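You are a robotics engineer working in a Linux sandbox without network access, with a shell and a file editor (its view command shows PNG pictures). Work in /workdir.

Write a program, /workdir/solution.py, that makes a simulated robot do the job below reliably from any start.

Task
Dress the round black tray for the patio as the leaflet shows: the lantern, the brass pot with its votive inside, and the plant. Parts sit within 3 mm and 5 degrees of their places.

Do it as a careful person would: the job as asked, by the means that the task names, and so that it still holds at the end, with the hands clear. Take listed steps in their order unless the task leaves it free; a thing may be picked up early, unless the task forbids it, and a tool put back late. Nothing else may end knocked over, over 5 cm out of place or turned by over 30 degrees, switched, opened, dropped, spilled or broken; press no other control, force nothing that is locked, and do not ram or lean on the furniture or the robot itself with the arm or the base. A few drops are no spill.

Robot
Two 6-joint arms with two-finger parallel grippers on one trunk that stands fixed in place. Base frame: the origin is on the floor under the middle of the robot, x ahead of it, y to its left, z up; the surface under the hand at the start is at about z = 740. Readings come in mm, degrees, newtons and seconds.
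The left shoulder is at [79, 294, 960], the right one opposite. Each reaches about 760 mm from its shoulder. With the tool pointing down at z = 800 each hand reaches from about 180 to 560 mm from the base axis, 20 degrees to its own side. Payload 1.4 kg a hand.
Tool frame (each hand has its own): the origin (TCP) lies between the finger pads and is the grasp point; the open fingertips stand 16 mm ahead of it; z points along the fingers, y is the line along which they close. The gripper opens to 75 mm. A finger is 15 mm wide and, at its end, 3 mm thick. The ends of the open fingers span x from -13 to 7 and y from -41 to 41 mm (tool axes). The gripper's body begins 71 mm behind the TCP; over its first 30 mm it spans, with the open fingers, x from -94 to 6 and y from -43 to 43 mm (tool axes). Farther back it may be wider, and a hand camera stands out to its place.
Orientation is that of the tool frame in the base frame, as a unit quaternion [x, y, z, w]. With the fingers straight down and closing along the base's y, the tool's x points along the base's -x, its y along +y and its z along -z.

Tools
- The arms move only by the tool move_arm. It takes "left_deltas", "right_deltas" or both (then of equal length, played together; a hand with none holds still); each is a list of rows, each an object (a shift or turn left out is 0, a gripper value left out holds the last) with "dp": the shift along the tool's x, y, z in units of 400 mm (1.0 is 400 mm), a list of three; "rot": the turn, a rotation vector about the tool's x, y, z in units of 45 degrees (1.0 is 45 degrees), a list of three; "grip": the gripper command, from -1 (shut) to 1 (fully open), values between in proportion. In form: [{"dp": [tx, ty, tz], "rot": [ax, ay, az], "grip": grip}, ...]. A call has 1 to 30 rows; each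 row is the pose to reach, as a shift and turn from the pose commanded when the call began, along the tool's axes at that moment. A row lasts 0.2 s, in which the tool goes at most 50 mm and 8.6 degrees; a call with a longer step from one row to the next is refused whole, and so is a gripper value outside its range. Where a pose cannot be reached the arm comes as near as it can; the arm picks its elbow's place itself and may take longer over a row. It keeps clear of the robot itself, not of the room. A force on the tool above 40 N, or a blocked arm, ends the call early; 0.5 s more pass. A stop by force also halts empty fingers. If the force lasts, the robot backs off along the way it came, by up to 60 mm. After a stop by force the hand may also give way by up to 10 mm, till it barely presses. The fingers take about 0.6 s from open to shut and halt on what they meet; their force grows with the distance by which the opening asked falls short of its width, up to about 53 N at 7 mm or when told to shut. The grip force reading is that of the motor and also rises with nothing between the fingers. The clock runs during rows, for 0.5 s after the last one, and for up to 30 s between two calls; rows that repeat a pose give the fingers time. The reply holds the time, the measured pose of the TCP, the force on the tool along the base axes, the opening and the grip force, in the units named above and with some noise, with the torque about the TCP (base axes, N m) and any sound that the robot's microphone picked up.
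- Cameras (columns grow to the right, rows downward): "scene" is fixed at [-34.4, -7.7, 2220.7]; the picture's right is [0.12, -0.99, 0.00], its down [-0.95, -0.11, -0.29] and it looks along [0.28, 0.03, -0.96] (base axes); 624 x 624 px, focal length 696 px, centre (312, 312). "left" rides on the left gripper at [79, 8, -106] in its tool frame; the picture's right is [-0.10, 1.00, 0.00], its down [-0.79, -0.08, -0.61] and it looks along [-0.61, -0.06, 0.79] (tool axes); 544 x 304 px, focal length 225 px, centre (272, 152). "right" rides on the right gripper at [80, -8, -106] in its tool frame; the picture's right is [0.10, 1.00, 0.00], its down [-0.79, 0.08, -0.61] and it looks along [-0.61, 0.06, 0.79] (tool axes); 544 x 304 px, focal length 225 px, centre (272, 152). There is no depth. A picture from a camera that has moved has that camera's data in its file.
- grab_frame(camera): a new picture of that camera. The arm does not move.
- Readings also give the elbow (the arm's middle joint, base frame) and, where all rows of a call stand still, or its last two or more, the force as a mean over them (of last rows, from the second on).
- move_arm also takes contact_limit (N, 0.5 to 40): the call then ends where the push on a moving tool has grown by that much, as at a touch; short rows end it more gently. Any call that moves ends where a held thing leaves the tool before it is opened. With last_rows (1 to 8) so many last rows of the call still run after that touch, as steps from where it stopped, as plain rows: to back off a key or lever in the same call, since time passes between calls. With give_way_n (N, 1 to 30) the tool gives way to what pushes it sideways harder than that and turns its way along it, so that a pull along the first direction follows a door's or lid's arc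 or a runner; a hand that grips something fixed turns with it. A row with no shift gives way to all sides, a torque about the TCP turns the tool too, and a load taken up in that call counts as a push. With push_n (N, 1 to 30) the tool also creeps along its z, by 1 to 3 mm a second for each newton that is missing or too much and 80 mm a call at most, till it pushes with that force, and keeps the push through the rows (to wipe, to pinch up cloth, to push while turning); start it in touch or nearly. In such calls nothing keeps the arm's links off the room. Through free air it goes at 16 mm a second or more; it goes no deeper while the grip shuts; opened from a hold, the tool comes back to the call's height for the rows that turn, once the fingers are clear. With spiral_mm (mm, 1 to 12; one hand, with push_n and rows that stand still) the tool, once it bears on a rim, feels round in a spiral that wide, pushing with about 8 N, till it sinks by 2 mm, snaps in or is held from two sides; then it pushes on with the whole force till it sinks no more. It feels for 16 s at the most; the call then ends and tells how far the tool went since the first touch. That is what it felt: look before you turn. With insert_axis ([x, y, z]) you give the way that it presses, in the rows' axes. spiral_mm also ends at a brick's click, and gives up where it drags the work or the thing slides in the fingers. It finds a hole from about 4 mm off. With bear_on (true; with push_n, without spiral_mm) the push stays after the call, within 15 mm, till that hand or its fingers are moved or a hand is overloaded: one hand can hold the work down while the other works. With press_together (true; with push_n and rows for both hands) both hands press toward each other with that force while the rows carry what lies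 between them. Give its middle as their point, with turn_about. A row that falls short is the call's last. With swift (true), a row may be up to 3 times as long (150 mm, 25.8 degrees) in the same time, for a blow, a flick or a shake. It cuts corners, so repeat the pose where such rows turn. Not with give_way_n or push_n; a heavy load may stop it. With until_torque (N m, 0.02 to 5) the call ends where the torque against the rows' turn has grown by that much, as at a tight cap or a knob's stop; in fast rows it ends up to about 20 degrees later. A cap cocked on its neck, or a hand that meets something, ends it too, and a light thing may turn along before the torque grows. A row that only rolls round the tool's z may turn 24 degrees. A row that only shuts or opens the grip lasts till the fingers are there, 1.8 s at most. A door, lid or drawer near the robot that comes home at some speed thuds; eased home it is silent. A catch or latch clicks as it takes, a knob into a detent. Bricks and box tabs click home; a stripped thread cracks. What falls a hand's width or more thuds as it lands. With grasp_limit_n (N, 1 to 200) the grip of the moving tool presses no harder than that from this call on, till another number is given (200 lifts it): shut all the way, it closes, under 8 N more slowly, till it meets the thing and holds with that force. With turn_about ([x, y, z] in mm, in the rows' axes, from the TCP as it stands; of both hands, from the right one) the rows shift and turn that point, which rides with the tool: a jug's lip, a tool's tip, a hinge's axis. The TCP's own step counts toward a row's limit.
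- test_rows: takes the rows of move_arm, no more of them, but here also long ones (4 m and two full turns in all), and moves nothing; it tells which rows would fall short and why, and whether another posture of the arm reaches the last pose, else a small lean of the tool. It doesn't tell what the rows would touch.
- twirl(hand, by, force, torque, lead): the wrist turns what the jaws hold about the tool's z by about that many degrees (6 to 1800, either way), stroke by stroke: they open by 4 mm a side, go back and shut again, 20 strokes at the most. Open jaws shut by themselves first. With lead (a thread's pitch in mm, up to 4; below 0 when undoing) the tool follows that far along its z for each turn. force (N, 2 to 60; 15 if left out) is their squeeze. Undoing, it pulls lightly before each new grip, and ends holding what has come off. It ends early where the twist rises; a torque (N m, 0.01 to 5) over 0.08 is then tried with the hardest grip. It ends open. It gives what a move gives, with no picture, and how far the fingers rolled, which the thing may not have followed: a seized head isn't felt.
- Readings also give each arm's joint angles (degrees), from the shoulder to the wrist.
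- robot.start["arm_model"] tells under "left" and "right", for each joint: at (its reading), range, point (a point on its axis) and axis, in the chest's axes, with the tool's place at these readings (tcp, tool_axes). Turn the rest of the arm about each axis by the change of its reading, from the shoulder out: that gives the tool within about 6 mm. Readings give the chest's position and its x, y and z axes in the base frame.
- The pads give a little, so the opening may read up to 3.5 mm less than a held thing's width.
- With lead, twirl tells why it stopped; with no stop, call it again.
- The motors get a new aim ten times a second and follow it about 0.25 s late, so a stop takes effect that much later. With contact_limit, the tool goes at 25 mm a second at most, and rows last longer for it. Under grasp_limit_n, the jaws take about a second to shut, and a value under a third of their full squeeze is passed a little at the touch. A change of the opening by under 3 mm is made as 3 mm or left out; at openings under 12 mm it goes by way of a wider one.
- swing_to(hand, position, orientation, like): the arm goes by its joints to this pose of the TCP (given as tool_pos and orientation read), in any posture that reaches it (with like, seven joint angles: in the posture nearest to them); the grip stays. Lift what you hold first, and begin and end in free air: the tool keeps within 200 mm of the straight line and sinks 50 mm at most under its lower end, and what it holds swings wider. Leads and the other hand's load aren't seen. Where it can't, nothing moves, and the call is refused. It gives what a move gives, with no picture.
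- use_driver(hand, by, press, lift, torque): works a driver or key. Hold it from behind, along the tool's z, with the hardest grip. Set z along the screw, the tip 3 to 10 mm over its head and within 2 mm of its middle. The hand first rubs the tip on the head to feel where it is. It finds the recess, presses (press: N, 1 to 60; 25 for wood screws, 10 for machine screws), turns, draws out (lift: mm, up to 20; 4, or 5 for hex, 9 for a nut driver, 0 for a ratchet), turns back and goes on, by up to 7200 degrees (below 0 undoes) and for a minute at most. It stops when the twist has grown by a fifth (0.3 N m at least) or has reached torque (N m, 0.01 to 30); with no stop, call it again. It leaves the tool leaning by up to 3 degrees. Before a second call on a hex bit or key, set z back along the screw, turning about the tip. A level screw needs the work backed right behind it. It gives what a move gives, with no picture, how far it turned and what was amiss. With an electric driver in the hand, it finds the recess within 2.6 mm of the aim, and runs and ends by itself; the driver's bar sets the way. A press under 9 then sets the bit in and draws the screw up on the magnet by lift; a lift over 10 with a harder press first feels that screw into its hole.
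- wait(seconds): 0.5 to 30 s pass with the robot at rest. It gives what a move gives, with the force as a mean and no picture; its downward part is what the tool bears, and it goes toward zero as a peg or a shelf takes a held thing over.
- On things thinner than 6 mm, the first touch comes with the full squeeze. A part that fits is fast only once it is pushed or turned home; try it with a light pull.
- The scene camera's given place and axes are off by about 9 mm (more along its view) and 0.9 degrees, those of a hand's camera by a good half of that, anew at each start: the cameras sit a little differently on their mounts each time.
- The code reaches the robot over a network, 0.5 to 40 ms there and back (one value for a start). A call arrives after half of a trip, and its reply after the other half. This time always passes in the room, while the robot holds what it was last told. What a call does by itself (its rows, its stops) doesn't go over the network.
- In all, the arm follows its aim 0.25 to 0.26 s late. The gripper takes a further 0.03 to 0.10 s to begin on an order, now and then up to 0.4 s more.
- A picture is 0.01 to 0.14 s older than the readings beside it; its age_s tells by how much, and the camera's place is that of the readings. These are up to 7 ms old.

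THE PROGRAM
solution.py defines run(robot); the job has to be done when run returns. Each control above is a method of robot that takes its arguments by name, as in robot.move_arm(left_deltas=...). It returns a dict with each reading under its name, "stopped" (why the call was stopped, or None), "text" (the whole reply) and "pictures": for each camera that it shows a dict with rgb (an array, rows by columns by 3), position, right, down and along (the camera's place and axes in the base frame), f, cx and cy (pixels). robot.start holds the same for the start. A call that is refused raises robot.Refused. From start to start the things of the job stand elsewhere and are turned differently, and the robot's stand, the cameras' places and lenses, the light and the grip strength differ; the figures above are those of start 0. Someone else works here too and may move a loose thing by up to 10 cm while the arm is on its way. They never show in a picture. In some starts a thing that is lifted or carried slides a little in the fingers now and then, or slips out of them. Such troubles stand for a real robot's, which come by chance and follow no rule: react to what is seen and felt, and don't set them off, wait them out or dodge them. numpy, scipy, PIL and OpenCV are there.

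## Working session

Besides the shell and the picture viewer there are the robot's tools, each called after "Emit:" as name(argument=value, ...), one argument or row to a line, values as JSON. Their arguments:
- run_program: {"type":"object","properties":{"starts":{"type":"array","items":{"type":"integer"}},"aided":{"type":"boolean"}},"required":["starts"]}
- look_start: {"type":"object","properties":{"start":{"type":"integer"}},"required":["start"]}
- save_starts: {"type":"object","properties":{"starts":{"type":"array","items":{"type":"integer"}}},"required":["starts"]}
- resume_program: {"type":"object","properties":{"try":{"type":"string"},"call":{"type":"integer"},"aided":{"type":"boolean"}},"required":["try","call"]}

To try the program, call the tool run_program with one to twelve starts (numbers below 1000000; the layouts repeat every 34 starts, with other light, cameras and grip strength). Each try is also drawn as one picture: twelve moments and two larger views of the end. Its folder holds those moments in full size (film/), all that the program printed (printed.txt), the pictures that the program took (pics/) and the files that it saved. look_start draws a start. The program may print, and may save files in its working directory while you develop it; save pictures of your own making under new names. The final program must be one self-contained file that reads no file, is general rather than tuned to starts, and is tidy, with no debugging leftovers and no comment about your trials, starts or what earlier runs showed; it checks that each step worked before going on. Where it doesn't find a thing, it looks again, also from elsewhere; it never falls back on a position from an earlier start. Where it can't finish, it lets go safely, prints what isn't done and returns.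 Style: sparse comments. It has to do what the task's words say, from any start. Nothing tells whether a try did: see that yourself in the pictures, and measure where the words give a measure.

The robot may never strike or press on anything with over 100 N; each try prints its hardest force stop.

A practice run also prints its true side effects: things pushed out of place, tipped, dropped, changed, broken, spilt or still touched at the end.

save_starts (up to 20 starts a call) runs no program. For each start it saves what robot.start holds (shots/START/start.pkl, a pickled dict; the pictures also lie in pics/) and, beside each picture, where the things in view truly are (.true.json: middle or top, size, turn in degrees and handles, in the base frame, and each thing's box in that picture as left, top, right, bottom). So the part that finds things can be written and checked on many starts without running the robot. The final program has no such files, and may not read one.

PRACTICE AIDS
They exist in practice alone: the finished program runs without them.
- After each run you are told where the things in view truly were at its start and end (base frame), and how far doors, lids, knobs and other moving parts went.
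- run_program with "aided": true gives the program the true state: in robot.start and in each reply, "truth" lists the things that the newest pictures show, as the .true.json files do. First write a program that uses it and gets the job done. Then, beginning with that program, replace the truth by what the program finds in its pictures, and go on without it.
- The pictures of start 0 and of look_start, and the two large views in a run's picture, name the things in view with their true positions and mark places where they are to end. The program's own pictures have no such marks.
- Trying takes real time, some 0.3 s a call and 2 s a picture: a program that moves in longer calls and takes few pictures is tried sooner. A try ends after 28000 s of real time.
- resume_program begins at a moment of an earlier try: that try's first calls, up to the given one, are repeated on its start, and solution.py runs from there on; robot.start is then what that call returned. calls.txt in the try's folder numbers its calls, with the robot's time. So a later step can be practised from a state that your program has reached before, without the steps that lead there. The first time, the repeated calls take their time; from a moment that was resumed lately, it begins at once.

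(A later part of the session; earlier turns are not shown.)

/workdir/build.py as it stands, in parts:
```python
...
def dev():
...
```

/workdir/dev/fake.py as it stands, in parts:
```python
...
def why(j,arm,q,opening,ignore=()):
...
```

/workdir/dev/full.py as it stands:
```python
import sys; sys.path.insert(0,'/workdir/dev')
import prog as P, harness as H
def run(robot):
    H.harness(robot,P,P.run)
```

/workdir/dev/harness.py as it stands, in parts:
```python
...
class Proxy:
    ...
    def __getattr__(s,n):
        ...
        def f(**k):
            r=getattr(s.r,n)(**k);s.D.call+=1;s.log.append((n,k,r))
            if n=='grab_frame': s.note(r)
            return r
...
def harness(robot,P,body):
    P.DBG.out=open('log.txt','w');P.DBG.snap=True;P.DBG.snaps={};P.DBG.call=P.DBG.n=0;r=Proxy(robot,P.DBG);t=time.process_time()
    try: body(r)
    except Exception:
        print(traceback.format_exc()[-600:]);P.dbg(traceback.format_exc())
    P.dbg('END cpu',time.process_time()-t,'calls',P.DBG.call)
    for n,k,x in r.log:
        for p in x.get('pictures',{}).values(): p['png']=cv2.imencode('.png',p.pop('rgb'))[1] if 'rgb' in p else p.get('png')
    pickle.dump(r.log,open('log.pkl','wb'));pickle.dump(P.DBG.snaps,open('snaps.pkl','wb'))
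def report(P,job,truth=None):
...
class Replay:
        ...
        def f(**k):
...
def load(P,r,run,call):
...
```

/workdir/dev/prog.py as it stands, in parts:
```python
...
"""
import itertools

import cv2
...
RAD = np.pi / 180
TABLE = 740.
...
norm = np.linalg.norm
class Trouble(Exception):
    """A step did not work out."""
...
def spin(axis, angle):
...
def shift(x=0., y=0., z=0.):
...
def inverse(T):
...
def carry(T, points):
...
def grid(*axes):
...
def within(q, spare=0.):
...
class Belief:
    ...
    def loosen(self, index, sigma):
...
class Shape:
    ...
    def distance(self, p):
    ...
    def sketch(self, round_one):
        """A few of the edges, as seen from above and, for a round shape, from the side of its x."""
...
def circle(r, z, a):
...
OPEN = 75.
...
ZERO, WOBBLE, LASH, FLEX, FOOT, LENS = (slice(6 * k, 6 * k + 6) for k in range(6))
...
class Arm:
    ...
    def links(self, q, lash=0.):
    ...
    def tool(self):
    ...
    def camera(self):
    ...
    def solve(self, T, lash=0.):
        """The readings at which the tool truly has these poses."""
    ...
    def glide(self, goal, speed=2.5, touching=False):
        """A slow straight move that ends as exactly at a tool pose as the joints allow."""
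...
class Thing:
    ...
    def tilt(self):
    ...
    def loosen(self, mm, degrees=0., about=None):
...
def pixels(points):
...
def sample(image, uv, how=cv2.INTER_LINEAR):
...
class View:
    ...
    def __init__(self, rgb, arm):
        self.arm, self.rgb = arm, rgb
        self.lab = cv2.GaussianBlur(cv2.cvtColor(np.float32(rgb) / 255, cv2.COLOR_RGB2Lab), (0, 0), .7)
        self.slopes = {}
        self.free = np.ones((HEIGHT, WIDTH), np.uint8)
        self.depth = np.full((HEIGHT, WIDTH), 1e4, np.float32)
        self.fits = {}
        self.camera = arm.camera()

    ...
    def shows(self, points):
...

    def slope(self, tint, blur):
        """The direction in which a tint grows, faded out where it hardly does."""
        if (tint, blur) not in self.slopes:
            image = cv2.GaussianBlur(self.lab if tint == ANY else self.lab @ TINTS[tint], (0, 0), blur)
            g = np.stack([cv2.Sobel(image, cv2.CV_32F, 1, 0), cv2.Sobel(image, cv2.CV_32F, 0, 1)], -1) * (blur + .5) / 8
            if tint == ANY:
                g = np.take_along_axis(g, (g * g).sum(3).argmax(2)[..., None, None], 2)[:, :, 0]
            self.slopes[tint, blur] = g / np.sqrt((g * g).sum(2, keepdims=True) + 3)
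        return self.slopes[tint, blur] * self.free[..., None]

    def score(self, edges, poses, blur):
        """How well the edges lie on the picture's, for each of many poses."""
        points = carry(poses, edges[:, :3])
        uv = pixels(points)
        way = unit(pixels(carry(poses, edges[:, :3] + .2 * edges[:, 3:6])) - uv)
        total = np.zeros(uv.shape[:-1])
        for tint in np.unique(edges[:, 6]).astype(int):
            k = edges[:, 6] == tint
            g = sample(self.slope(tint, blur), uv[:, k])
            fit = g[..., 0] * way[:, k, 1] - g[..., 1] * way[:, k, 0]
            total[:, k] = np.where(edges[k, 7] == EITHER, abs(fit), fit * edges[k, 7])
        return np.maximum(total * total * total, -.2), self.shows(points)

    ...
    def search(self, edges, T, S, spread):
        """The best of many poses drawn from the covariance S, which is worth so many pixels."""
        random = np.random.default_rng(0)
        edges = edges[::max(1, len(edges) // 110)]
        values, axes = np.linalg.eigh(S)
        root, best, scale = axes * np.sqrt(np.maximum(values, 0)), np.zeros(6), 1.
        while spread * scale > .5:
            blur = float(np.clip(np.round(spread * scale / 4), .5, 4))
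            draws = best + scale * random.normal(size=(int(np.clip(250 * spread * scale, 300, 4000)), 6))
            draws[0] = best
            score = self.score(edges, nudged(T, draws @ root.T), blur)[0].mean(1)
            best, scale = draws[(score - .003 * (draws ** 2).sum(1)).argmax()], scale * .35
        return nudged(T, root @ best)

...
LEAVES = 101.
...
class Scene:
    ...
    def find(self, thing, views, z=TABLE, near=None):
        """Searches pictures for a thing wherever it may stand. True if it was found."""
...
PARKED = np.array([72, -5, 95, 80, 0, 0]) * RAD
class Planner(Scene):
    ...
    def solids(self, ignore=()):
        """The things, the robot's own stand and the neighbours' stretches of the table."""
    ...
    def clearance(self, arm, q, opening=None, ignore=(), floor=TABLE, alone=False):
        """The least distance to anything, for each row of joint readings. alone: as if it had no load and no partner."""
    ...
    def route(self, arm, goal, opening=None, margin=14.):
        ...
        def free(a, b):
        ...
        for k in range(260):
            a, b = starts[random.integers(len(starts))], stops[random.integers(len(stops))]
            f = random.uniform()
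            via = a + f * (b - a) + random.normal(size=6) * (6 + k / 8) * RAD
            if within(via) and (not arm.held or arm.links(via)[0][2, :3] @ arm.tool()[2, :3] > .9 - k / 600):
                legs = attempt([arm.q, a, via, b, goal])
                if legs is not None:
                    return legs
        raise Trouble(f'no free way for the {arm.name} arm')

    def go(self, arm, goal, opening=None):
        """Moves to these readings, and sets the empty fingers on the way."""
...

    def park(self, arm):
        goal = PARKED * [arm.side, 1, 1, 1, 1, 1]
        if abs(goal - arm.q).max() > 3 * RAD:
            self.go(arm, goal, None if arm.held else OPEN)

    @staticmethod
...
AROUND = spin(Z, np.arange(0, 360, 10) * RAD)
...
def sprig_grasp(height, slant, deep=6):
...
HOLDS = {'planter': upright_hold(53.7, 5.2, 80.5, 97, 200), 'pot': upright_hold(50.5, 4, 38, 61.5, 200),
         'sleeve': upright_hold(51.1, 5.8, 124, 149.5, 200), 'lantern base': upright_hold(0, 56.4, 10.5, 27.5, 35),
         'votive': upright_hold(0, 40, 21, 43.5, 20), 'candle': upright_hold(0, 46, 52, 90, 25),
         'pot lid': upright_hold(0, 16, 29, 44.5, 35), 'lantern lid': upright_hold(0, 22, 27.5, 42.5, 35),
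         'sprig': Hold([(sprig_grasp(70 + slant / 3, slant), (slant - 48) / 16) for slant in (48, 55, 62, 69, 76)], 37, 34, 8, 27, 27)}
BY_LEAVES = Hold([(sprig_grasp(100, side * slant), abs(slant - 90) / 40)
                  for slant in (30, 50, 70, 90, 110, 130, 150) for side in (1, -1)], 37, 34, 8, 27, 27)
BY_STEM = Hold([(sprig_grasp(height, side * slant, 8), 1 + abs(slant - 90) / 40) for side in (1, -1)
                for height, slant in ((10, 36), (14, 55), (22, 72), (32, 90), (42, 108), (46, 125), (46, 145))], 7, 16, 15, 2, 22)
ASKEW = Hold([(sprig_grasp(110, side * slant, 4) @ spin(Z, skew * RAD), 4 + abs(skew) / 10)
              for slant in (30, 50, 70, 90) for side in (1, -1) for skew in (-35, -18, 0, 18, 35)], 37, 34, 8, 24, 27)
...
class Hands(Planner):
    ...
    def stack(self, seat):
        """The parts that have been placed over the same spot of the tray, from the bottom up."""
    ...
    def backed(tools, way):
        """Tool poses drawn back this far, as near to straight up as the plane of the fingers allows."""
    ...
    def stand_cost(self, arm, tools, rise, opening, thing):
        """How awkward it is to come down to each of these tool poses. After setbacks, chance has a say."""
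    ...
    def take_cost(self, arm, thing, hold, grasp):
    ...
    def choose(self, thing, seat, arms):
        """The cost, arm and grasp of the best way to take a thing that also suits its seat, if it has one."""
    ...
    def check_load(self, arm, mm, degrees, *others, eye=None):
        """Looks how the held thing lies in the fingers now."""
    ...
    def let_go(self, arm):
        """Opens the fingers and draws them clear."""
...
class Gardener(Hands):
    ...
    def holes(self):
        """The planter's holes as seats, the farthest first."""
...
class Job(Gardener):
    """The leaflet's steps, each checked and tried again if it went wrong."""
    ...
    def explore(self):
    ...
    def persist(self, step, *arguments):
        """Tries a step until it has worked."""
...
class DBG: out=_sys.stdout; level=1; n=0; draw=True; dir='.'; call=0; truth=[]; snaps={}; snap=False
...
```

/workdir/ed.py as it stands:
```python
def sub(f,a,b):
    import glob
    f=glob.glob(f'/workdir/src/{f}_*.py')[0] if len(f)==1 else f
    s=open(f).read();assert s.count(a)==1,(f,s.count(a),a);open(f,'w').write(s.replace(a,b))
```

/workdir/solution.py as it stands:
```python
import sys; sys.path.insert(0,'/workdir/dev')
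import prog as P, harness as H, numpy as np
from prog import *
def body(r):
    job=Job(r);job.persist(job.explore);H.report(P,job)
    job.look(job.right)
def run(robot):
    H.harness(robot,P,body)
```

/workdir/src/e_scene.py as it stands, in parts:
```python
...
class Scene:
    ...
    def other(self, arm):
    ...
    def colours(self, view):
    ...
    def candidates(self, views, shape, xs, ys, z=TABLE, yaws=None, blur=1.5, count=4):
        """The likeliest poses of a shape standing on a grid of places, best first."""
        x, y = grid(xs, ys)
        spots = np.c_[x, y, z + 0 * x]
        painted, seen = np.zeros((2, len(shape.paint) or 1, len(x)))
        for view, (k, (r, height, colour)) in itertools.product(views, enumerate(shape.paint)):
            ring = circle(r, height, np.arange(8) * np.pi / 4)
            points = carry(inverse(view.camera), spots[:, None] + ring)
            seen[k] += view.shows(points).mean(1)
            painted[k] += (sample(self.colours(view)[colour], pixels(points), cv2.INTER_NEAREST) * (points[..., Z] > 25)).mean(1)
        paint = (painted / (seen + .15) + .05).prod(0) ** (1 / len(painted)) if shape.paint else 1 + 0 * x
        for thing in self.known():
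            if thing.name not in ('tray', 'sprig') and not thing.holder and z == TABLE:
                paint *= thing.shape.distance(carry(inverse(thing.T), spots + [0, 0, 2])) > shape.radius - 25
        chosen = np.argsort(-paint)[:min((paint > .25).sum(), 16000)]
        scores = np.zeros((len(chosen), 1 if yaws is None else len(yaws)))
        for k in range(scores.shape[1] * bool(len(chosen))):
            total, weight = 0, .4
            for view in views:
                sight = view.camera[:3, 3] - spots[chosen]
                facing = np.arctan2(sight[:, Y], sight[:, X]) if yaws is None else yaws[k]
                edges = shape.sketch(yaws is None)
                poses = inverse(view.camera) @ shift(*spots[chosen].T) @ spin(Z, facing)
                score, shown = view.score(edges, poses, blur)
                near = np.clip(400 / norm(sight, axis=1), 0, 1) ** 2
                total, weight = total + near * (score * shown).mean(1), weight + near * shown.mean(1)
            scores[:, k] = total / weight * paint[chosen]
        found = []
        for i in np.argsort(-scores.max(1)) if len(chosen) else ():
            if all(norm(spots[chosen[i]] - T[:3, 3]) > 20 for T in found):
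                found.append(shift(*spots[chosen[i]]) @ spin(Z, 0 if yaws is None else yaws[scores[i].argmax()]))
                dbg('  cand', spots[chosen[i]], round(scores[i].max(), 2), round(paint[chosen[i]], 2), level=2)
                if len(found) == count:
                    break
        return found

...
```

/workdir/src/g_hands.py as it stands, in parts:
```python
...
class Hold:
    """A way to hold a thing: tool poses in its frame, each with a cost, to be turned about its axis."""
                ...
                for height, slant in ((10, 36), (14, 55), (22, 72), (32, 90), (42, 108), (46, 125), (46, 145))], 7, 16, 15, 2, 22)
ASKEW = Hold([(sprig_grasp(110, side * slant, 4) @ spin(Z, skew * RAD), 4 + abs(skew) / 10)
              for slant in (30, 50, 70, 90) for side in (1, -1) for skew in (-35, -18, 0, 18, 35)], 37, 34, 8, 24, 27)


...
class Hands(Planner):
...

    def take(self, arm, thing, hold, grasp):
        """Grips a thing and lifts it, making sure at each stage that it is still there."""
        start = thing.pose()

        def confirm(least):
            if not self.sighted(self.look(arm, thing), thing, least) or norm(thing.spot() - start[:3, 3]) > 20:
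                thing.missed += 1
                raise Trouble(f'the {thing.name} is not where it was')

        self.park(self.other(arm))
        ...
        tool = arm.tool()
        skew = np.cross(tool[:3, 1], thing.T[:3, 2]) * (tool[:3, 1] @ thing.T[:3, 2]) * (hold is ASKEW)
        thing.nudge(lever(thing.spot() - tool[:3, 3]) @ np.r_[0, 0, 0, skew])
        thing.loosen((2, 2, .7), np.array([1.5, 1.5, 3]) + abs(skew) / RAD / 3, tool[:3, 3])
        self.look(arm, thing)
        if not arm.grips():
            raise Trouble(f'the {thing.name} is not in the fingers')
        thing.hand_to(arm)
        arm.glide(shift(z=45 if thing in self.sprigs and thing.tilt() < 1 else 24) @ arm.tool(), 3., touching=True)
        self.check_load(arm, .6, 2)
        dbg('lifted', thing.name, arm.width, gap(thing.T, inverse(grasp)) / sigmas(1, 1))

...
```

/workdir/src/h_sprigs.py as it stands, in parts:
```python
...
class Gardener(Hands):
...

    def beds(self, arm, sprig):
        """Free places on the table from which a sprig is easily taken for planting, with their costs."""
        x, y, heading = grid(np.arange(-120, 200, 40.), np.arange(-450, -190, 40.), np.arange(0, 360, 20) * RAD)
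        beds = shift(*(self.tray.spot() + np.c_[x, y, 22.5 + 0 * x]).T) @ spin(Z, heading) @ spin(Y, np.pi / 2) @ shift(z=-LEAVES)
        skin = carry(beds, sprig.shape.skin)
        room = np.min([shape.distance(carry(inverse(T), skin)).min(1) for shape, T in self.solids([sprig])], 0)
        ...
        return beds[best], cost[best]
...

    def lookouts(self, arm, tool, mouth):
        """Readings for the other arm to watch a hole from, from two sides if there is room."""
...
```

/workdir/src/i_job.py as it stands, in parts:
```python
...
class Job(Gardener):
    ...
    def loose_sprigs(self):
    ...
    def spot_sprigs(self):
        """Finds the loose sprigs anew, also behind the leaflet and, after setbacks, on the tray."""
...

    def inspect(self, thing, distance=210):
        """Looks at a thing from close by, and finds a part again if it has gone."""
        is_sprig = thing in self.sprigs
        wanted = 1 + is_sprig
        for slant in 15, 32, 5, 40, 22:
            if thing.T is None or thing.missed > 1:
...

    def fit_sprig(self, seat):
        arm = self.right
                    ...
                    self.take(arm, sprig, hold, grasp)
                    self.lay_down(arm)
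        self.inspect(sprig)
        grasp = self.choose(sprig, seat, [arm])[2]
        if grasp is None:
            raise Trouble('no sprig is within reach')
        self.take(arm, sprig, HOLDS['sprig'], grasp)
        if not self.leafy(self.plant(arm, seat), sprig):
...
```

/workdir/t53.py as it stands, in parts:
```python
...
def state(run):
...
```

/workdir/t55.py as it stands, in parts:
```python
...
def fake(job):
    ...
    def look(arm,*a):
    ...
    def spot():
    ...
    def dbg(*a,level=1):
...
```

```bash
cd /workdir && cat > t56.py <<'EOF'
import sys;sys.path.insert(0,'/workdir/dev')
from t53 import *
from fake import why
import collections
for run,tip in (('019_start14',(784,-96)),('019_start23',(840,-332))):
    job=state(run);arm=job.right;s=min(job.sprigs,key=lambda s:norm(s.T[:2,3]-tip))
    for o in job.sprigs:
        if o is not s: o.T=None
    R=[]
    for h in (90,100,110,120,128):
      for sl in range(20,140,10):
        for side in (1,-1):
          for sk in range(-50,51,10):
            tools=s.T@AROUND@sprig_grasp(h,side*sl,4)@spin(Z,sk*RAD)
            q=arm.solve(tools);ok=within(q,2*RAD)&(tools[:,2,2]<.1)
            if ok.any():
                q2=arm.solve(job.backed(tools[ok],59));ok2=within(q2,2*RAD)
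                c=job.clearance(arm,q[ok],64,[s],TABLE,True);c2=np.where(ok2,job.clearance(arm,np.nan_to_num(q2),64,[s],TABLE,True),-99)
                k=np.minimum(c,c2).argmax();R.append((min(c[k],c2[k]),c[k],c2[k],h,side*sl,sk,np.degrees(q[ok][k]).round()))
    R.sort(key=lambda r:-r[0]);print(run,len(R),arm.error[FOOT][:3])
    for r in R[:7]: print(np.round(r[:6],1),r[6])
    print('best at grasp',max(R,key=lambda r:r[1]))
EOF
python t56.py; cat > t57.py <<'EOF'
import sys,traceback;sys.path.insert(0,'/workdir/dev')
from t55 import *
from fake import why
job=fake(state(sys.argv[1]))
rt=job.route
def route(arm,goal,opening=None,**k):
    try: return rt(arm,goal,opening,**k)
    except Trouble:
        st=[f.name for f in traceback.extract_stack()][-6:-1]
        print(st,arm.name,arm.held and arm.held.name,'from',arm.tool()[:3,3],arm.q/RAD,why(job,arm,arm.q,arm.width),job.clearance(arm,arm.q[None]),'\n  to',arm.links(goal)[0][:3,3],goal/RAD,why(job,arm,goal,arm.width),job.clearance(arm,goal[None]));sys.exit()
job.route=route
for seat in job.holes(): job.persist(job.fit_sprig,seat)
EOF
python t57.py 019_start3 & python t57.py 019_start5; wait
```

```text
019_start14 826 [12.17  1.42 -2.76]
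[ 15.3  15.3  27.  128.  -50.   40. ] [  4.  74.  47.  10.  20. -18.]
[ 15.2  15.2  25.8 120.  -50.   50. ] [ 4. 77. 41. 13. 20. -8.]
[ 15.   15.   32.1 128.  -50.   50. ] [ 3. 75. 44. 12. 21. -9.]
[ 11.  11.  22. 120. -50.  40.] [  5.  75.  44.  12.  20. -18.]
[ 10.7  10.7  16.6 120.  -50.   30. ] [  5.  74.  47.  10.  19. -27.]
[ 10.6  10.6  23.8 128.  -50.   30. ] [  5.  72.  50.   8.  20. -28.]
[ 10.4  10.4  18.6 110.  -50.   50. ] [ 5. 80. 35. 16. 20. -8.]
best at grasp (np.float64(15.26591381519512), np.float64(15.26591381519512), np.float64(26.96589469909668), 128, -50, 40, array([  4.,  74.,  47.,  10.,  20., -18.]))
019_start23 737 [22.16 -0.99 -3.21]
[ 19.3  19.3  52.8 128.  -60.  -50. ] [ 6. 76. 42. 10. -6.  9.]
[ 19.2  19.2  49.2 120.  -60.  -50. ] [ 5. 78. 38. 13. -5.  8.]
[ 15.4  15.4  51.  128.  -50.  -30. ] [  9.  79.  36.  17. -20.  25.]
[ 15.3  15.3  47.2 120.  -50.  -30. ] [  8.  82.  30.  19. -20.  25.]
[ 10.6  10.6  51.8 128.  -40.  -10. ] [ 11.  81.  32.  19. -35.  41.]
[  6.9   6.9  55.2 128.  -60.  -40. ] [ 5. 75. 44.  9. -5. 18.]
[  6.8   6.8  52.1 120.  -60.  -40. ] [ 5. 78. 39. 12. -5. 18.]
best at grasp (np.float64(19.326491221215065), np.float64(19.326491221215065), np.float64(52.7839150194487), 128, -60, -50, array([ 6., 76., 42., 10., -6.,  9.]))
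['<module>', 'persist', 'fit_sprig', 'lay_down', 'go'] right sprig from [ 668.63 -141.64  788.82] [ 19.84  62.48  96.34 -43.27 -32.43 104.93] [(np.float64(22.5), 'leaflet', 125), (np.float64(31.9), 'table', 15)] [-2.7] 
  to [ 313.2  -199.09  794.18] [ 31.11  17.55 130.96  32.94   1.36 -68.26] [(np.float64(38.2), 'table', 95), (np.float64(59.6), 'zone/slab', 2)] [25.47]
['persist', 'fit_sprig', 'plant', 'park', 'go'] left None from [370.68 -14.45 854.86] [-61.91  28.28 136.9  -31.86  33.35 104.19] [(np.float64(19.1), 'zone/slab', 1), (np.float64(19.5), 'planter', 94)] [9.25] 
  to [ 144.66  540.09 1037.22] [72. -5. 95. 80.  0.  0.] [(np.float64(77.5), 'own', 15), (np.float64(82.5), 'post', 27)] [77.45]
```

```bash
cd /workdir && python - <<'EOF'
from ed import sub
sub('g','''ASKEW = Hold([(sprig_grasp(110, side * slant, 4) @ spin(Z, skew * RAD), 4 + abs(skew) / 10)
              for slant in (30, 50, 70, 90) for side in (1, -1) for skew in (-35, -18, 0, 18, 35)], 37, 34, 8, 24, 27)
''','''ASKEW = Hold([(sprig_grasp(118, side * slant, 3) @ spin(Z, skew * RAD), 4 + abs(skew) / 15)
              for slant in (38, 50, 62, 80) for side in (1, -1) for skew in range(-50, 51, 20)], 37, 30, 8, 22, 27)
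''')
sub('g',"arm.glide(shift(z=45 if thing in self.sprigs and thing.tilt() < 1 else 24) @ arm.tool(), 3., touching=True)",
 "arm.glide(shift(*self.way_out(arm)) @ arm.tool(), 3., touching=True)")
sub('g','''    def take(self, arm, thing, hold, grasp):
''','''    def way_out(self, arm):
        """The shift that takes the gripped thing off its place: straight up, unless something hangs over it."""
        if arm.held not in self.sprigs or arm.held.tilt() < 45 * RAD:
            return 0, 0, 45 if arm.held in self.sprigs else 24
        ways = np.vstack([[0, 0, 30], circle(75, 8, np.arange(0, 360, 20) * RAD)])
        q = arm.solve(shift(*ways.T * np.array([.3, .6, 1])[:, None, None].transpose(1, 0, 2).repeat(3, 0).swapaxes(0, 1).swapaxes(0, 1)[:, :, :]) @ arm.tool())
        return ways[0]

    def take(self, arm, thing, hold, grasp):
''')
a=open('src/g_hands.py').read()
i,j=a.index("        q = arm.solve(shift(*ways.T *"),a.index("    def take(self")
a=a[:i]+'''        q = np.nan_to_num([arm.solve(shift(*share * ways.T) @ arm.tool()) for share in (.3, .6, 1)])
        room = np.where(within(q).all(0), self.clearance(arm, q, floor=TABLE - 30), -99)
        return ways[0 if room[-1, 0] > 8 else np.argmax(np.minimum(room, 25).mean(0) + room.min(0))]

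'''+a[j:]
open('src/g_hands.py','w').write(a)
sub('f','''        raise Trouble(f'no free way for the {arm.name} arm')
''','''        if margin > 5:
            return self.route(arm, goal, opening, 5.)
        raise Trouble(f'no free way for the {arm.name} arm')
''')
sub('f','''    def park(self, arm):
        goal = PARKED * [arm.side, 1, 1, 1, 1, 1]
        if abs(goal - arm.q).max() > 3 * RAD:
            self.go(arm, goal, None if arm.held else OPEN)
''','''    def park(self, arm, insist=True):
        """Swings an arm out to its side, if need be after the other one."""
        goal = PARKED * [arm.side, 1, 1, 1, 1, 1]
        try:
            if abs(goal - arm.q).max() > 3 * RAD:
                self.go(arm, goal, None if arm.held else OPEN)
        except Trouble:
            if not insist or self.other(arm).hold:
                raise
            self.park(self.other(arm), False)
            self.park(arm, False)
''')
EOF
python build.py; (python t55.py 019_start{3,5} > tmp/o1 & python t55.py 019_start{14,23} > tmp/o2; wait); cat tmp/o1 tmp/o2
```

```text
start3 14 263 r1.6 OK r2.6 OK r3.0 OK r3.4 OK
start5 15 239 OK r1.2 OK r1.6 OK r2.2 OK
start14 14 212 OK r2.0 OK r6.1 OK <no sprig is within reach> <no sprig is within reach> <no sprig is within reach> <no sprig is within reach> <no sprig is within reach> <no sprig is within reach> <no sprig is within reach> <no sprig is within reach> FAILED
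start23 16 227 r2.1 OK r3.6 OK r4.0 OK <no sprig is within reach> <no sprig is within reach> <no sprig is within reach> <no sprig is within reach> <no sprig is within reach> <no sprig is within reach> <no sprig is within reach> <no sprig is within reach> FAILED
```

```bash
cd /workdir && python - <<'EOF'
from ed import sub
a=open('src/h_sprigs.py').read()
i,j=a.index("    def beds(self"),a.index("    def lookouts(")
a=a[:i]+'''    def beds(self, sprig):
        """Free places on the table to lay a sprig, those from which it is easily taken for planting first, and their costs."""
        x, y, heading = grid(np.arange(-120, 200, 40.), np.arange(-450, -190, 40.), np.arange(0, 360, 20) * RAD)
        beds = shift(*(self.tray.spot() + np.c_[x, y, 22.5 + 0 * x]).T) @ spin(Z, heading) @ spin(Y, np.pi / 2) @ shift(z=-LEAVES)
        skin = carry(beds, sprig.shape.skin)
        room = np.min([shape.distance(carry(inverse(T), skin)).min(1) for shape, T in self.solids([sprig])], 0)
        beds, room = beds[room > 15], room[room > 15]
        cost = self.stand_cost(self.right, beds @ HOLDS['sprig'].grasps[1][0], 60, OPEN, sprig)
        cost = np.minimum(cost, 10) + 3 * np.maximum(1 - room / 50, 0)
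        return beds[np.argsort(cost)], np.sort(cost)

    def laying(self, arm, sprig, hold, grasp, beds, costs):
        """The cost and tool pose of the best way to lay a sprig down with this grasp."""
        tools = np.vstack([beds @ grasp, beds @ spin(Z, np.pi) @ grasp])
        cost = self.stand_cost(arm, tools, hold.depth + 20, hold.width + 14, sprig) + np.tile(costs, 2)
        return (cost.min(), tools[cost.argmin()]) if len(cost) else (np.inf, None)

    def rearrangement(self, arm, sprig):
        """The cost, hold and grasp of the best way to lay a sprig out better, or at least nearer."""
        beds, costs = self.beds(sprig)
        options = [(np.inf, None, None)]
        for hold in (BY_LEAVES, BY_STEM, ASKEW):
            for grasp, dislike in hold.grasps if hold is not ASKEW or min(option[0] for option in options) > 14 else ():
                taking = self.take_cost(arm, sprig, hold, grasp)
                if np.isfinite(taking).any():
                    laying = np.inf if hold is ASKEW else self.laying(arm, sprig, hold, grasp, beds[:120], costs[:120])[0]
                    options.append((taking.min() + min(laying, 12) + dislike, hold, AROUND[taking.argmin()] @ grasp))
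        return min(options, key=lambda option: option[0])

    def lay_down(self, arm):
        """Lays the held sprig on a free stretch of the table."""
        sprig, grasp = arm.held, inverse(arm.held.T)
        grasp = spin(Z, -np.arctan2(-grasp[X, Y], grasp[Y, Y])) @ grasp
        cost, tool = self.laying(arm, sprig, arm.hold, grasp, *self.beds(sprig))
        if not np.isfinite(cost):
            raise Trouble('there is no free place for the sprig')
        self.go(arm, arm.solve(shift(z=25) @ tool))
        self.check_load(arm, 1, 2)
        lowest = carry(tool @ sprig.T, sprig.shape.skin)[:, Z].min()
        arm.glide(shift(z=TABLE - lowest) @ tool, touching=True)
        self.let_go(arm)
        sprig.loosen((8, 8, 1), (1, 1, 3))
        self.look(arm, sprig)

'''+a[j:]
open('src/h_sprigs.py','w').write(a)
sub('g',"4 + abs(skew) / 15)","2 + abs(skew) / 15)")
a=open('src/i_job.py').read()
i,j=a.index("    def fit_sprig("),a.index("        self.take(arm, sprig, HOLDS['sprig'], grasp)")
a=a[:i]+'''    def ready_sprig(self, arm, seat):
        """A sprig that lies well for planting. If none does, one is laid out anew."""
        for turns_left in (2, 1, 0):
            if any(sprig.T is None or sprig.missed for sprig in self.loose_sprigs()):
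                self.spot_sprigs()
            loose = [sprig for sprig in self.loose_sprigs() if sprig.T is not None]
            if not loose:
                raise Trouble('no more sprigs were found')
            cost, sprig = min(((self.choose(sprig, seat, [arm])[0], sprig) for sprig in loose), key=lambda option: option[0])
            if cost < 15 - 4 * turns_left + self.setbacks or not turns_left:
                break
            better, other = min(((self.rearrangement(arm, sprig)[0], sprig) for sprig in loose), key=lambda option: option[0])
            if not np.isfinite(better) or better > cost + 4:
                break
            self.inspect(other)
            _, hold, grasp = self.rearrangement(arm, other)
            dbg('rearrange', better, hold and hold.width, hold is ASKEW)
            if hold:
                self.take(arm, other, hold, grasp)
                self.lay_down(arm)
                self.inspect(other)
        return sprig

    def fit_sprig(self, seat):
        arm = self.right
        sprig = self.ready_sprig(arm, seat)
        self.inspect(sprig)
        grasp = self.choose(sprig, seat, [arm])[2]
        if grasp is None:
            raise Trouble('no sprig is within reach')
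'''+a[j:]
open('src/i_job.py','w').write(a)
sub('i',"                self.lay_down(arm)\n                self.inspect(other)\n","                self.lay_down(arm)\n                self.inspect(other, times=1)\n")
sub('i','''    def inspect(self, thing, distance=210):''','''    def inspect(self, thing, distance=210, times=None):''')
sub('i',"        wanted = 1 + is_sprig\n","        wanted = times or 1 + is_sprig\n")
EOF
python build.py; (python t55.py 019_start{14,8} > tmp/o1 & python t55.py 019_start{23,21} > tmp/o2; wait); cat tmp/o1 tmp/o2
```

```text
start14 11 252 OK r2.0 OK r6.1 OK r17.6 OK
start8 14 229 OK r0.7 OK r0.8 OK <no sprig is within reach> <no sprig is within reach> r5.8 OK
start23 18 270 r2.1 OK r3.6 OK r4.0 OK r17.5 OK
start21 12 248 OK r2.5 OK r3.8 OK r3.9 OK
```

```bash
cd /workdir && ls runs/021_start0 runs/021_start0/film | head -40
python build.py dev
```

```text
runs/021_start0:
calls.txt
film
film.png
land.pkl
log.pkl
log.txt
pics
printed.txt
snaps.pkl
solution.py

runs/021_start0/film:
00_0s.png
01_20s.png
02_46s.png
03_65s.png
04_83s.png
05_107s.png
06_128s.png
07_167s.png
08_203s.png
09_241s.png
10_299s.png
11_354s.png
```

Emit:
run_program(
  starts=[103,105,106,108,110,111,115,116,121,125,129,135],
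  aided=true,
)

```text
start 103: the program ran to its end; ended at 1240 s after 630 calls; force stops 0; side effects: none; picture: runs/022_start103/film.png
truly, at the start (base frame, mm): round tray middle [443.0, 54.0, 750.0], turned -91.0 degrees; lantern base middle [298.0, 307.0, 754.0], turned -91.0 degrees; battery candle middle [500.0, 277.0, 785.0], turned 44.0 degrees; lattice sleeve middle [545.0, 404.0, 815.0], turned -59.0 degrees; lantern lid middle [286.0, 465.0, 761.0], turned -88.0 degrees; brass pot middle [299.0, -192.0, 771.0], turned 88.0 degrees; scented votive middle [426.0, 396.0, 762.0], turned -7.0 degrees; pot lid middle [300.0, -413.0, 762.0], turned 165.0 degrees; round planter middle [691.0, -277.0, 789.0], turned 142.0 degrees; boxwood sprig middle [447.0, -246.0, 762.0], turned 108.0 degrees; boxwood sprig middle [536.0, -154.0, 762.0], turned -86.0 degrees; boxwood sprig middle [430.0, -465.0, 762.0], turned 116.0 degrees; boxwood sprig middle [656.0, -465.0, 762.0], turned -139.0 degrees; face panel middle [330.0, -620.0, 756.0], turned -90.0 degrees; panel rest middle [330.0, -620.0, 746.0], turned -90.0 degrees; sprig block middle [460.0, -360.0, 760.0], turned -90.0 degrees
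truly, at the end (base frame, mm): round tray middle [443.0, 54.0, 750.0], turned -91.0 degrees; lantern base middle [513.0, 102.0, 759.0], turned -121.0 degrees; battery candle middle [512.0, 103.0, 797.0], turned 23.0 degrees; lattice sleeve middle [512.0, 103.0, 827.0], turned -95.0 degrees; lantern lid middle [512.0, 102.0, 916.0], turned -147.0 degrees; brass pot middle [366.0, 90.0, 776.0], turned 110.0 degrees; pot lid middle [365.0, 90.0, 822.0], turned -115.0 degrees; round planter middle [449.0, -31.0, 794.0], turned 180.0 degrees; boxwood sprig middle [473.0, -9.0, 858.0], turned 145.0 degrees; boxwood sprig middle [474.0, -55.0, 858.0], turned -175.0 degrees; boxwood sprig middle [425.0, -54.0, 858.0], turned 178.0 degrees; boxwood sprig middle [425.0, -4.0, 858.0], turned 83.0 degrees; face panel middle [330.0, -620.0, 756.0], turned -90.0 degrees; panel rest middle [330.0, -620.0, 746.0], turned -90.0 degrees; time plate middle [370.0, 695.0, 758.0], turned -90.0 degrees; day plate middle [435.0, 670.0, 758.0], turned -90.0 degrees
The tray is dressed.

start 105: the simulator could not run this start; take another

start 106: the simulator could not run this start; take another

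start 108: the simulator could not run this start; take another

start 110: the simulator could not run this start; take another

start 111: the simulator could not run this start; take another

start 115: the program ran to its end; ended at 1071 s after 526 calls; force stops 0; side effects: none; picture: runs/022_start115/film.png
truly, at the start (base frame, mm): round tray middle [389.0, 90.0, 750.0], turned -97.0 degrees; lantern base middle [288.0, 353.0, 754.0], turned -93.0 degrees; battery candle middle [407.0, 317.0, 785.0], turned -124.0 degrees; lattice sleeve middle [528.0, 413.0, 815.0], turned 17.0 degrees; lantern lid middle [338.0, 508.0, 761.0], turned 27.0 degrees; brass pot middle [282.0, -158.0, 771.0], turned -90.0 degrees; scented votive middle [599.0, 519.0, 762.0], turned 94.0 degrees; pot lid middle [313.0, -382.0, 762.0], turned 172.0 degrees; round planter middle [455.0, -160.0, 789.0], turned -90.0 degrees; boxwood sprig middle [624.0, -167.0, 762.0], turned 118.0 degrees; boxwood sprig middle [416.0, -230.0, 779.0], turned -107.0 degrees; boxwood sprig middle [630.0, -297.0, 762.0], turned 177.0 degrees; boxwood sprig middle [558.0, -374.0, 762.0], turned -3.0 degrees; face panel middle [330.0, -570.0, 756.0], turned -90.0 degrees; time plate middle [370.0, 745.0, 758.0], turned -90.0 degrees; panel rest middle [330.0, -570.0, 746.0], turned -90.0 degrees
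truly, at the end (base frame, mm): round tray middle [389.0, 90.0, 750.0], turned -97.0 degrees; lantern base middle [457.0, 140.0, 759.0], turned -133.0 degrees; battery candle middle [457.0, 140.0, 797.0], turned -155.0 degrees; lattice sleeve middle [457.0, 140.0, 827.0], turned -9.0 degrees; lantern lid middle [457.0, 140.0, 916.0], turned -33.0 degrees; brass pot middle [311.0, 127.0, 776.0], turned -65.0 degrees; pot lid middle [310.0, 127.0, 822.0], turned -108.0 degrees; round planter middle [397.0, 7.0, 794.0], turned -89.0 degrees; boxwood sprig middle [372.0, -19.0, 858.0], turned 146.0 degrees; boxwood sprig middle [375.0, 31.0, 858.0], turned -55.0 degrees; boxwood sprig middle [424.0, -17.0, 858.0], turned -179.0 degrees; boxwood sprig middle [421.0, 32.0, 858.0], turned 85.0 degrees; face panel middle [330.0, -570.0, 756.0], turned -90.0 degrees; panel rest middle [330.0, -570.0, 746.0], turned -90.0 degrees; time plate middle [370.0, 745.0, 758.0], turned -90.0 degrees; letterbox hatch middle [470.0, -570.0, 753.0], turned -90.0 degrees
The tray is dressed.

start 116: the simulator could not run this start; take another

start 121: the simulator could not run this start; take another

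start 125: the program did not end by itself; ended at 69 s after 35 calls; force stops 0; side effects: none; picture: runs/022_start125/film.png
truly, at the start (base frame, mm): round tray middle [463.0, 62.0, 750.0], turned -90.0 degrees; lantern base middle [364.0, 303.0, 754.0], turned -86.0 degrees; battery candle middle [544.0, 335.0, 785.0], turned -178.0 degrees; lattice sleeve middle [525.0, 452.0, 815.0], turned 117.0 degrees; lantern lid middle [373.0, 442.0, 761.0], turned -84.0 degrees; brass pot middle [341.0, -204.0, 771.0], turned -105.0 degrees; scented votive middle [474.0, 274.0, 762.0], turned 45.0 degrees; pot lid middle [325.0, -348.0, 762.0], turned -95.0 degrees; round planter middle [496.0, -186.0, 789.0], turned -93.0 degrees; boxwood sprig middle [466.0, -466.0, 762.0], turned 83.0 degrees; boxwood sprig middle [782.0, -288.0, 763.0], turned 43.0 degrees; boxwood sprig middle [354.0, -462.0, 762.0], turned -46.0 degrees; boxwood sprig middle [591.0, -344.0, 762.0], turned 169.0 degrees; face panel middle [380.0, -620.0, 756.0], turned -90.0 degrees; panel rest middle [380.0, -620.0, 746.0], turned -90.0 degrees; time plate middle [420.0, 695.0, 758.0], turned -90.0 degrees
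truly, at the end (base frame, mm): round tray middle [463.0, 62.0, 750.0], turned -90.0 degrees; lantern base middle [364.0, 303.0, 754.0], turned -86.0 degrees; battery candle middle [544.0, 335.0, 785.0], turned -178.0 degrees; lattice sleeve middle [525.0, 452.0, 815.0], turned 117.0 degrees; lantern lid middle [373.0, 442.0, 761.0], turned -84.0 degrees; brass pot middle [341.0, -204.0, 771.0], turned -105.0 degrees; scented votive middle [474.0, 274.0, 762.0], turned 45.0 degrees; pot lid middle [325.0, -348.0, 762.0], turned -95.0 degrees; round planter middle [496.0, -186.0, 789.0], turned -93.0 degrees; boxwood sprig middle [466.0, -466.0, 762.0], turned 83.0 degrees; boxwood sprig middle [782.0, -288.0, 763.0], turned 43.0 degrees; boxwood sprig middle [354.0, -462.0, 762.0], turned -46.0 degrees; boxwood sprig middle [591.0, -344.0, 762.0], turned 169.0 degrees; sprig block middle [506.0, -347.0, 760.0], turned -107.0 degrees; face panel middle [380.0, -620.0, 756.0], turned -90.0 degrees; panel rest middle [380.0, -620.0, 746.0], turned -90.0 degrees

start 129: the simulator could not run this start; take another

start 135: the simulator could not run this start; take another
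```

```bash
cd /workdir; ls -d runs/022*; for d in runs/022_start{105,116,125}; do echo $d; ls $d 2>/dev/null | head -8 | tr '\n' ' '; tail -n 3 $d/log.txt 2>/dev/null | cut -c1-200; tail -n 3 $d/printed.txt 2>/dev/null; done; free -m; df -h /workdir /tmp | cat; du -sh runs; dmesg 2>/dev/null | tail -5; cat /sys/fs/cgroup/memory.events /sys/fs/cgroup/memory.max /sys/fs/cgroup/memory.peak 2>/dev/null
```

```text
runs/022_start103
runs/022_start105
runs/022_start106
runs/022_start108
runs/022_start110
runs/022_start111
runs/022_start115
runs/022_start116
runs/022_start121
runs/022_start125
runs/022_start129
runs/022_start135
runs/022_start105
log.txt pics printed.txt solution.py v003.jpg v005.jpg v007.jpg v009.jpg     [34]   try lantern lid [502. 504. 740.] 0.53 36
    [34]   try lantern lid [674. 664. 740.] 0.12 239
[34] find lantern lid [329.05 518.89 740.01] 0.91
runs/022_start116
log.txt pics printed.txt solution.py v003.jpg v005.jpg v008.jpg v010.jpg     [36]   try lantern base [286. 252. 740.] 0.94 497
    [36]   try lantern base [622. 388. 740.] 0.36 91
    [36]   try lantern base [258. 404. 740.] 0.2 546
runs/022_start125
calls.txt film film.png log.txt pics printed.txt solution.py v003.jpg     [35]   try votive [722. 112. 740.] 0.0 12
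    [35]   try votive [722. 144. 740.] 0.0 12
[35] find votive [484.78 279.12 740.  ] 0.79
               total        used        free      shared  buff/cache   available
Mem:            3984         337        3687          13         167        3647
Swap:              0           0           0
Filesystem      Size  Used Avail Use% Mounted on
/dev/vda        252G  4.5G   77G   6% /
/dev/vda        252G  4.5G   77G   6% /
2.2G	runs
```

```bash
cd /workdir
cat > t58.py <<'EOF'
# replay exploration, peak memory
import sys,resource,time;sys.path.insert(0,'/workdir/dev')
import build;build.dev()
from prog import *
import harness as H
DBG.level=0;DBG.draw=False
def rss(): return resource.getrusage(0).ru_maxrss//1024
print('import',rss())
import pickle,os
f='tmp/short_log.pkl'
if not os.path.exists(f):
    pickle.dump(pickle.load(open('runs/022_start103/log.pkl','rb'))[:70],open(f,'wb'));sys.exit()
log=pickle.load(open(f,'rb'))
class R:
    class Refused(Exception): pass
    start=log[0][2];k=0
    def __getattr__(s,n):
        def f(**k):
            s.k+=1;assert log[s.k][0]==n;r=dict(log[s.k][2])
            r['pictures']={c:dict(p,rgb=cv2.imdecode(p['png'],1)) for c,p in r.get('pictures',{}).items()};return r
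        return f
r=R();job=Job(r);t=time.time()
for name in('find','find_sprigs','sweep'):
    def wrap_(fn,name=name):
        def g(*a,**k):
            x=fn(*a,**k);print(name,getattr(a[0],'name',''),r.k,rss(),round(time.time()-t,1));return x
        return g
    setattr(job,name,wrap_(getattr(job,name)))
job.explore()
EOF
python t58.py; python t58.py 2>&1 | tail -18
```

```text
import 108
import 109
find tray 3 241 1.2
sweep left 17 241 2.0
sweep right 35 249 3.2
find leaflet 35 249 7.0
find planter 35 289 9.3
find sleeve 35 349 11.8
find pot 35 349 13.6
find lantern base 35 400 16.6
find lantern lid 35 400 19.0
find pot lid 35 400 20.4
find candle 35 400 22.8
find votive 35 400 24.1
find block 35 479 35.8
find_sprigs  50 479 40.8
```

```bash
cd /workdir && python - <<'EOF'
from ed import sub
sub('a',"import itertools\n","import functools\nimport itertools\n")
sub('d',"        self.slopes = {}\n","")
sub('d','''    def slope(self, tint, blur):
        """The direction in which a tint grows, faded out where it hardly does."""
        if (tint, blur) not in self.slopes:
            image = cv2.GaussianBlur(self.lab if tint == ANY else self.lab @ TINTS[tint], (0, 0), blur)
            g = np.stack([cv2.Sobel(image, cv2.CV_32F, 1, 0), cv2.Sobel(image, cv2.CV_32F, 0, 1)], -1) * (blur + .5) / 8
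            if tint == ANY:
                g = np.take_along_axis(g, (g * g).sum(3).argmax(2)[..., None, None], 2)[:, :, 0]
            self.slopes[tint, blur] = g / np.sqrt((g * g).sum(2, keepdims=True) + 3)
        return self.slopes[tint, blur] * self.free[..., None]

    def score(self, edges, poses, blur):
        """How well the edges lie on the picture's, for each of many poses."""
        points = carry(poses, edges[:, :3])
''','''    @functools.lru_cache(maxsize=12)
    def slope(self, tint, blur, masked):
        """The direction in which a tint grows, faded out where it hardly does."""
        image = cv2.GaussianBlur(self.lab if tint == ANY else self.lab @ TINTS[tint], (0, 0), blur)
        g = np.stack([cv2.Sobel(image, cv2.CV_32F, 1, 0), cv2.Sobel(image, cv2.CV_32F, 0, 1)], -1) * (blur + .5) / 8
        if tint == ANY:
            g = np.take_along_axis(g, (g * g).sum(3).argmax(2)[..., None, None], 2)[:, :, 0]
        return g / np.sqrt((g * g).sum(2, keepdims=True) + 3) * (self.free[..., None] if masked else 1)

    def score(self, edges, poses, blur):
        """How well the edges lie on the picture's, and how much of them shows, for each of many poses."""
        if len(poses) > 600:
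            return np.hstack([self.score(edges, some, blur) for some in np.array_split(poses, len(poses) // 600 + 1)])
        points = carry(poses, edges[:, :3])
''')
sub('d',"            g = sample(self.slope(tint, blur), uv[:, k])","            g = sample(self.slope(tint, blur, not self.free.all()), uv[:, k])")
sub('d',"        return np.maximum(total * total * total, -.2), self.shows(points)","        shown = self.shows(points)\n        return np.array([(np.maximum(total * total * total, -.2) * shown).mean(1), shown.mean(1)])")
sub('d',"blur)[0].mean(1)\n","blur)[0]\n")
sub('e','''        scores = np.zeros((len(chosen), 1 if yaws is None else len(yaws)))
        for k in range(scores.shape[1] * bool(len(chosen))):
            total, weight = 0, .4
            for view in views:
                sight = view.camera[:3, 3] - spots[chosen]
                facing = np.arctan2(sight[:, Y], sight[:, X]) if yaws is None else yaws[k]
                edges = shape.sketch(yaws is None)
                poses = inverse(view.camera) @ shift(*spots[chosen].T) @ spin(Z, facing)
                score, shown = view.score(edges, poses, blur)
                near = np.clip(400 / norm(sight, axis=1), 0, 1) ** 2
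                total, weight = total + near * (score * shown).mean(1), weight + near * shown.mean(1)
            scores[:, k] = total / weight * paint[chosen]
        found = []
        for i in np.argsort(-scores.max(1)) if len(chosen) else ():
''','''        sums, edges = np.zeros((2, len(chosen), 1 if yaws is None else len(yaws))), shape.sketch(yaws is None)
        for view, k in itertools.product(views, range(sums.shape[2])):
            sight = view.camera[:3, 3] - spots[chosen]
            facing = np.arctan2(sight[:, Y], sight[:, X]) if yaws is None else yaws[k]
            poses = inverse(view.camera) @ shift(*spots[chosen].T) @ spin(Z, facing)
            ahead = (abs(pixels(poses[:, :3, 3]) - CENTRE) < CENTRE + shape.span * FOCAL / 150).all(1) | (shape.span > 150)
            if ahead.any():
                sums[:, ahead, k] += np.clip(400 / norm(sight[ahead], axis=1), 0, 1) ** 2 * view.score(edges, poses[ahead], blur)
        scores, found = sums[0] / (sums[1] + .4) * paint[chosen, None], []
        for i in np.argsort(-scores.max(1)):
''')
sub('e',"            painted[k] += (sample(self.colours(view)[colour], pixels(points), cv2.INTER_NEAREST) * (points[..., Z] > 25)).mean(1)","            painted[k] += (sample(self.colours(view)[colour], pixels(points), cv2.INTER_NEAREST) * (points[..., Z] > 25)).mean(1)")
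# harness: keep pictures compressed
sub('dev/harness.py',"s.D.call+=1;s.log.append((n,k,r))","s.D.call+=1;s.log.append((n,k,dict(r,pictures={c:dict(p,png=cv2.imencode('.png',p['rgb'])[1],rgb=None) for c,p in r.get('pictures',{}).items()})))")
sub('dev/harness.py',"""    for n,k,x in r.log:
        for p in x.get('pictures',{}).values(): p['png']=cv2.imencode('.png',p.pop('rgb'))[1] if 'rgb' in p else p.get('png')
    pickle.dump(r.log,open('log.pkl','wb'));pickle.dump(P.DBG.snaps,open('snaps.pkl','wb'))""","""    pickle.dump(r.log,open('log.pkl','wb'));pickle.dump(P.DBG.snaps,open('snaps.pkl','wb'))""")
EOF
grep -n "class Proxy" -A12 dev/harness.py | cut -c1-220
```

```text
3:class Proxy:
4-    def __init__(s,robot,DBG):
5-        s.r=robot;s.start=robot.start;s.Refused=robot.Refused;s.log=[('start',{},robot.start)];s.D=DBG;s.seen=[];s.note(robot.start)
6-    def note(s,r):
7-        new=r.get('truth') or []
8-        s.seen=[t for t in s.seen if not any(t['name']==x['name'] and ('sprig' != t['name'][-5:] or np.linalg.norm(np.subtract(t['centre'],x['centre']))<25) for x in new)]+list(new)
9-        s.D.truth=s.seen
10-    def __getattr__(s,n):
11-        if n.startswith('__'): raise AttributeError(n)
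12-        def f(**k):
13-            r=getattr(s.r,n)(**k);s.D.call+=1;s.log.append((n,k,dict(r,pictures={c:dict(p,png=cv2.imencode('.png',p['rgb'])[1],rgb=None) for c,p in r.get('pictures',{}).items()})))
14-            if n=='grab_frame': s.note(r)
15-            return r
```

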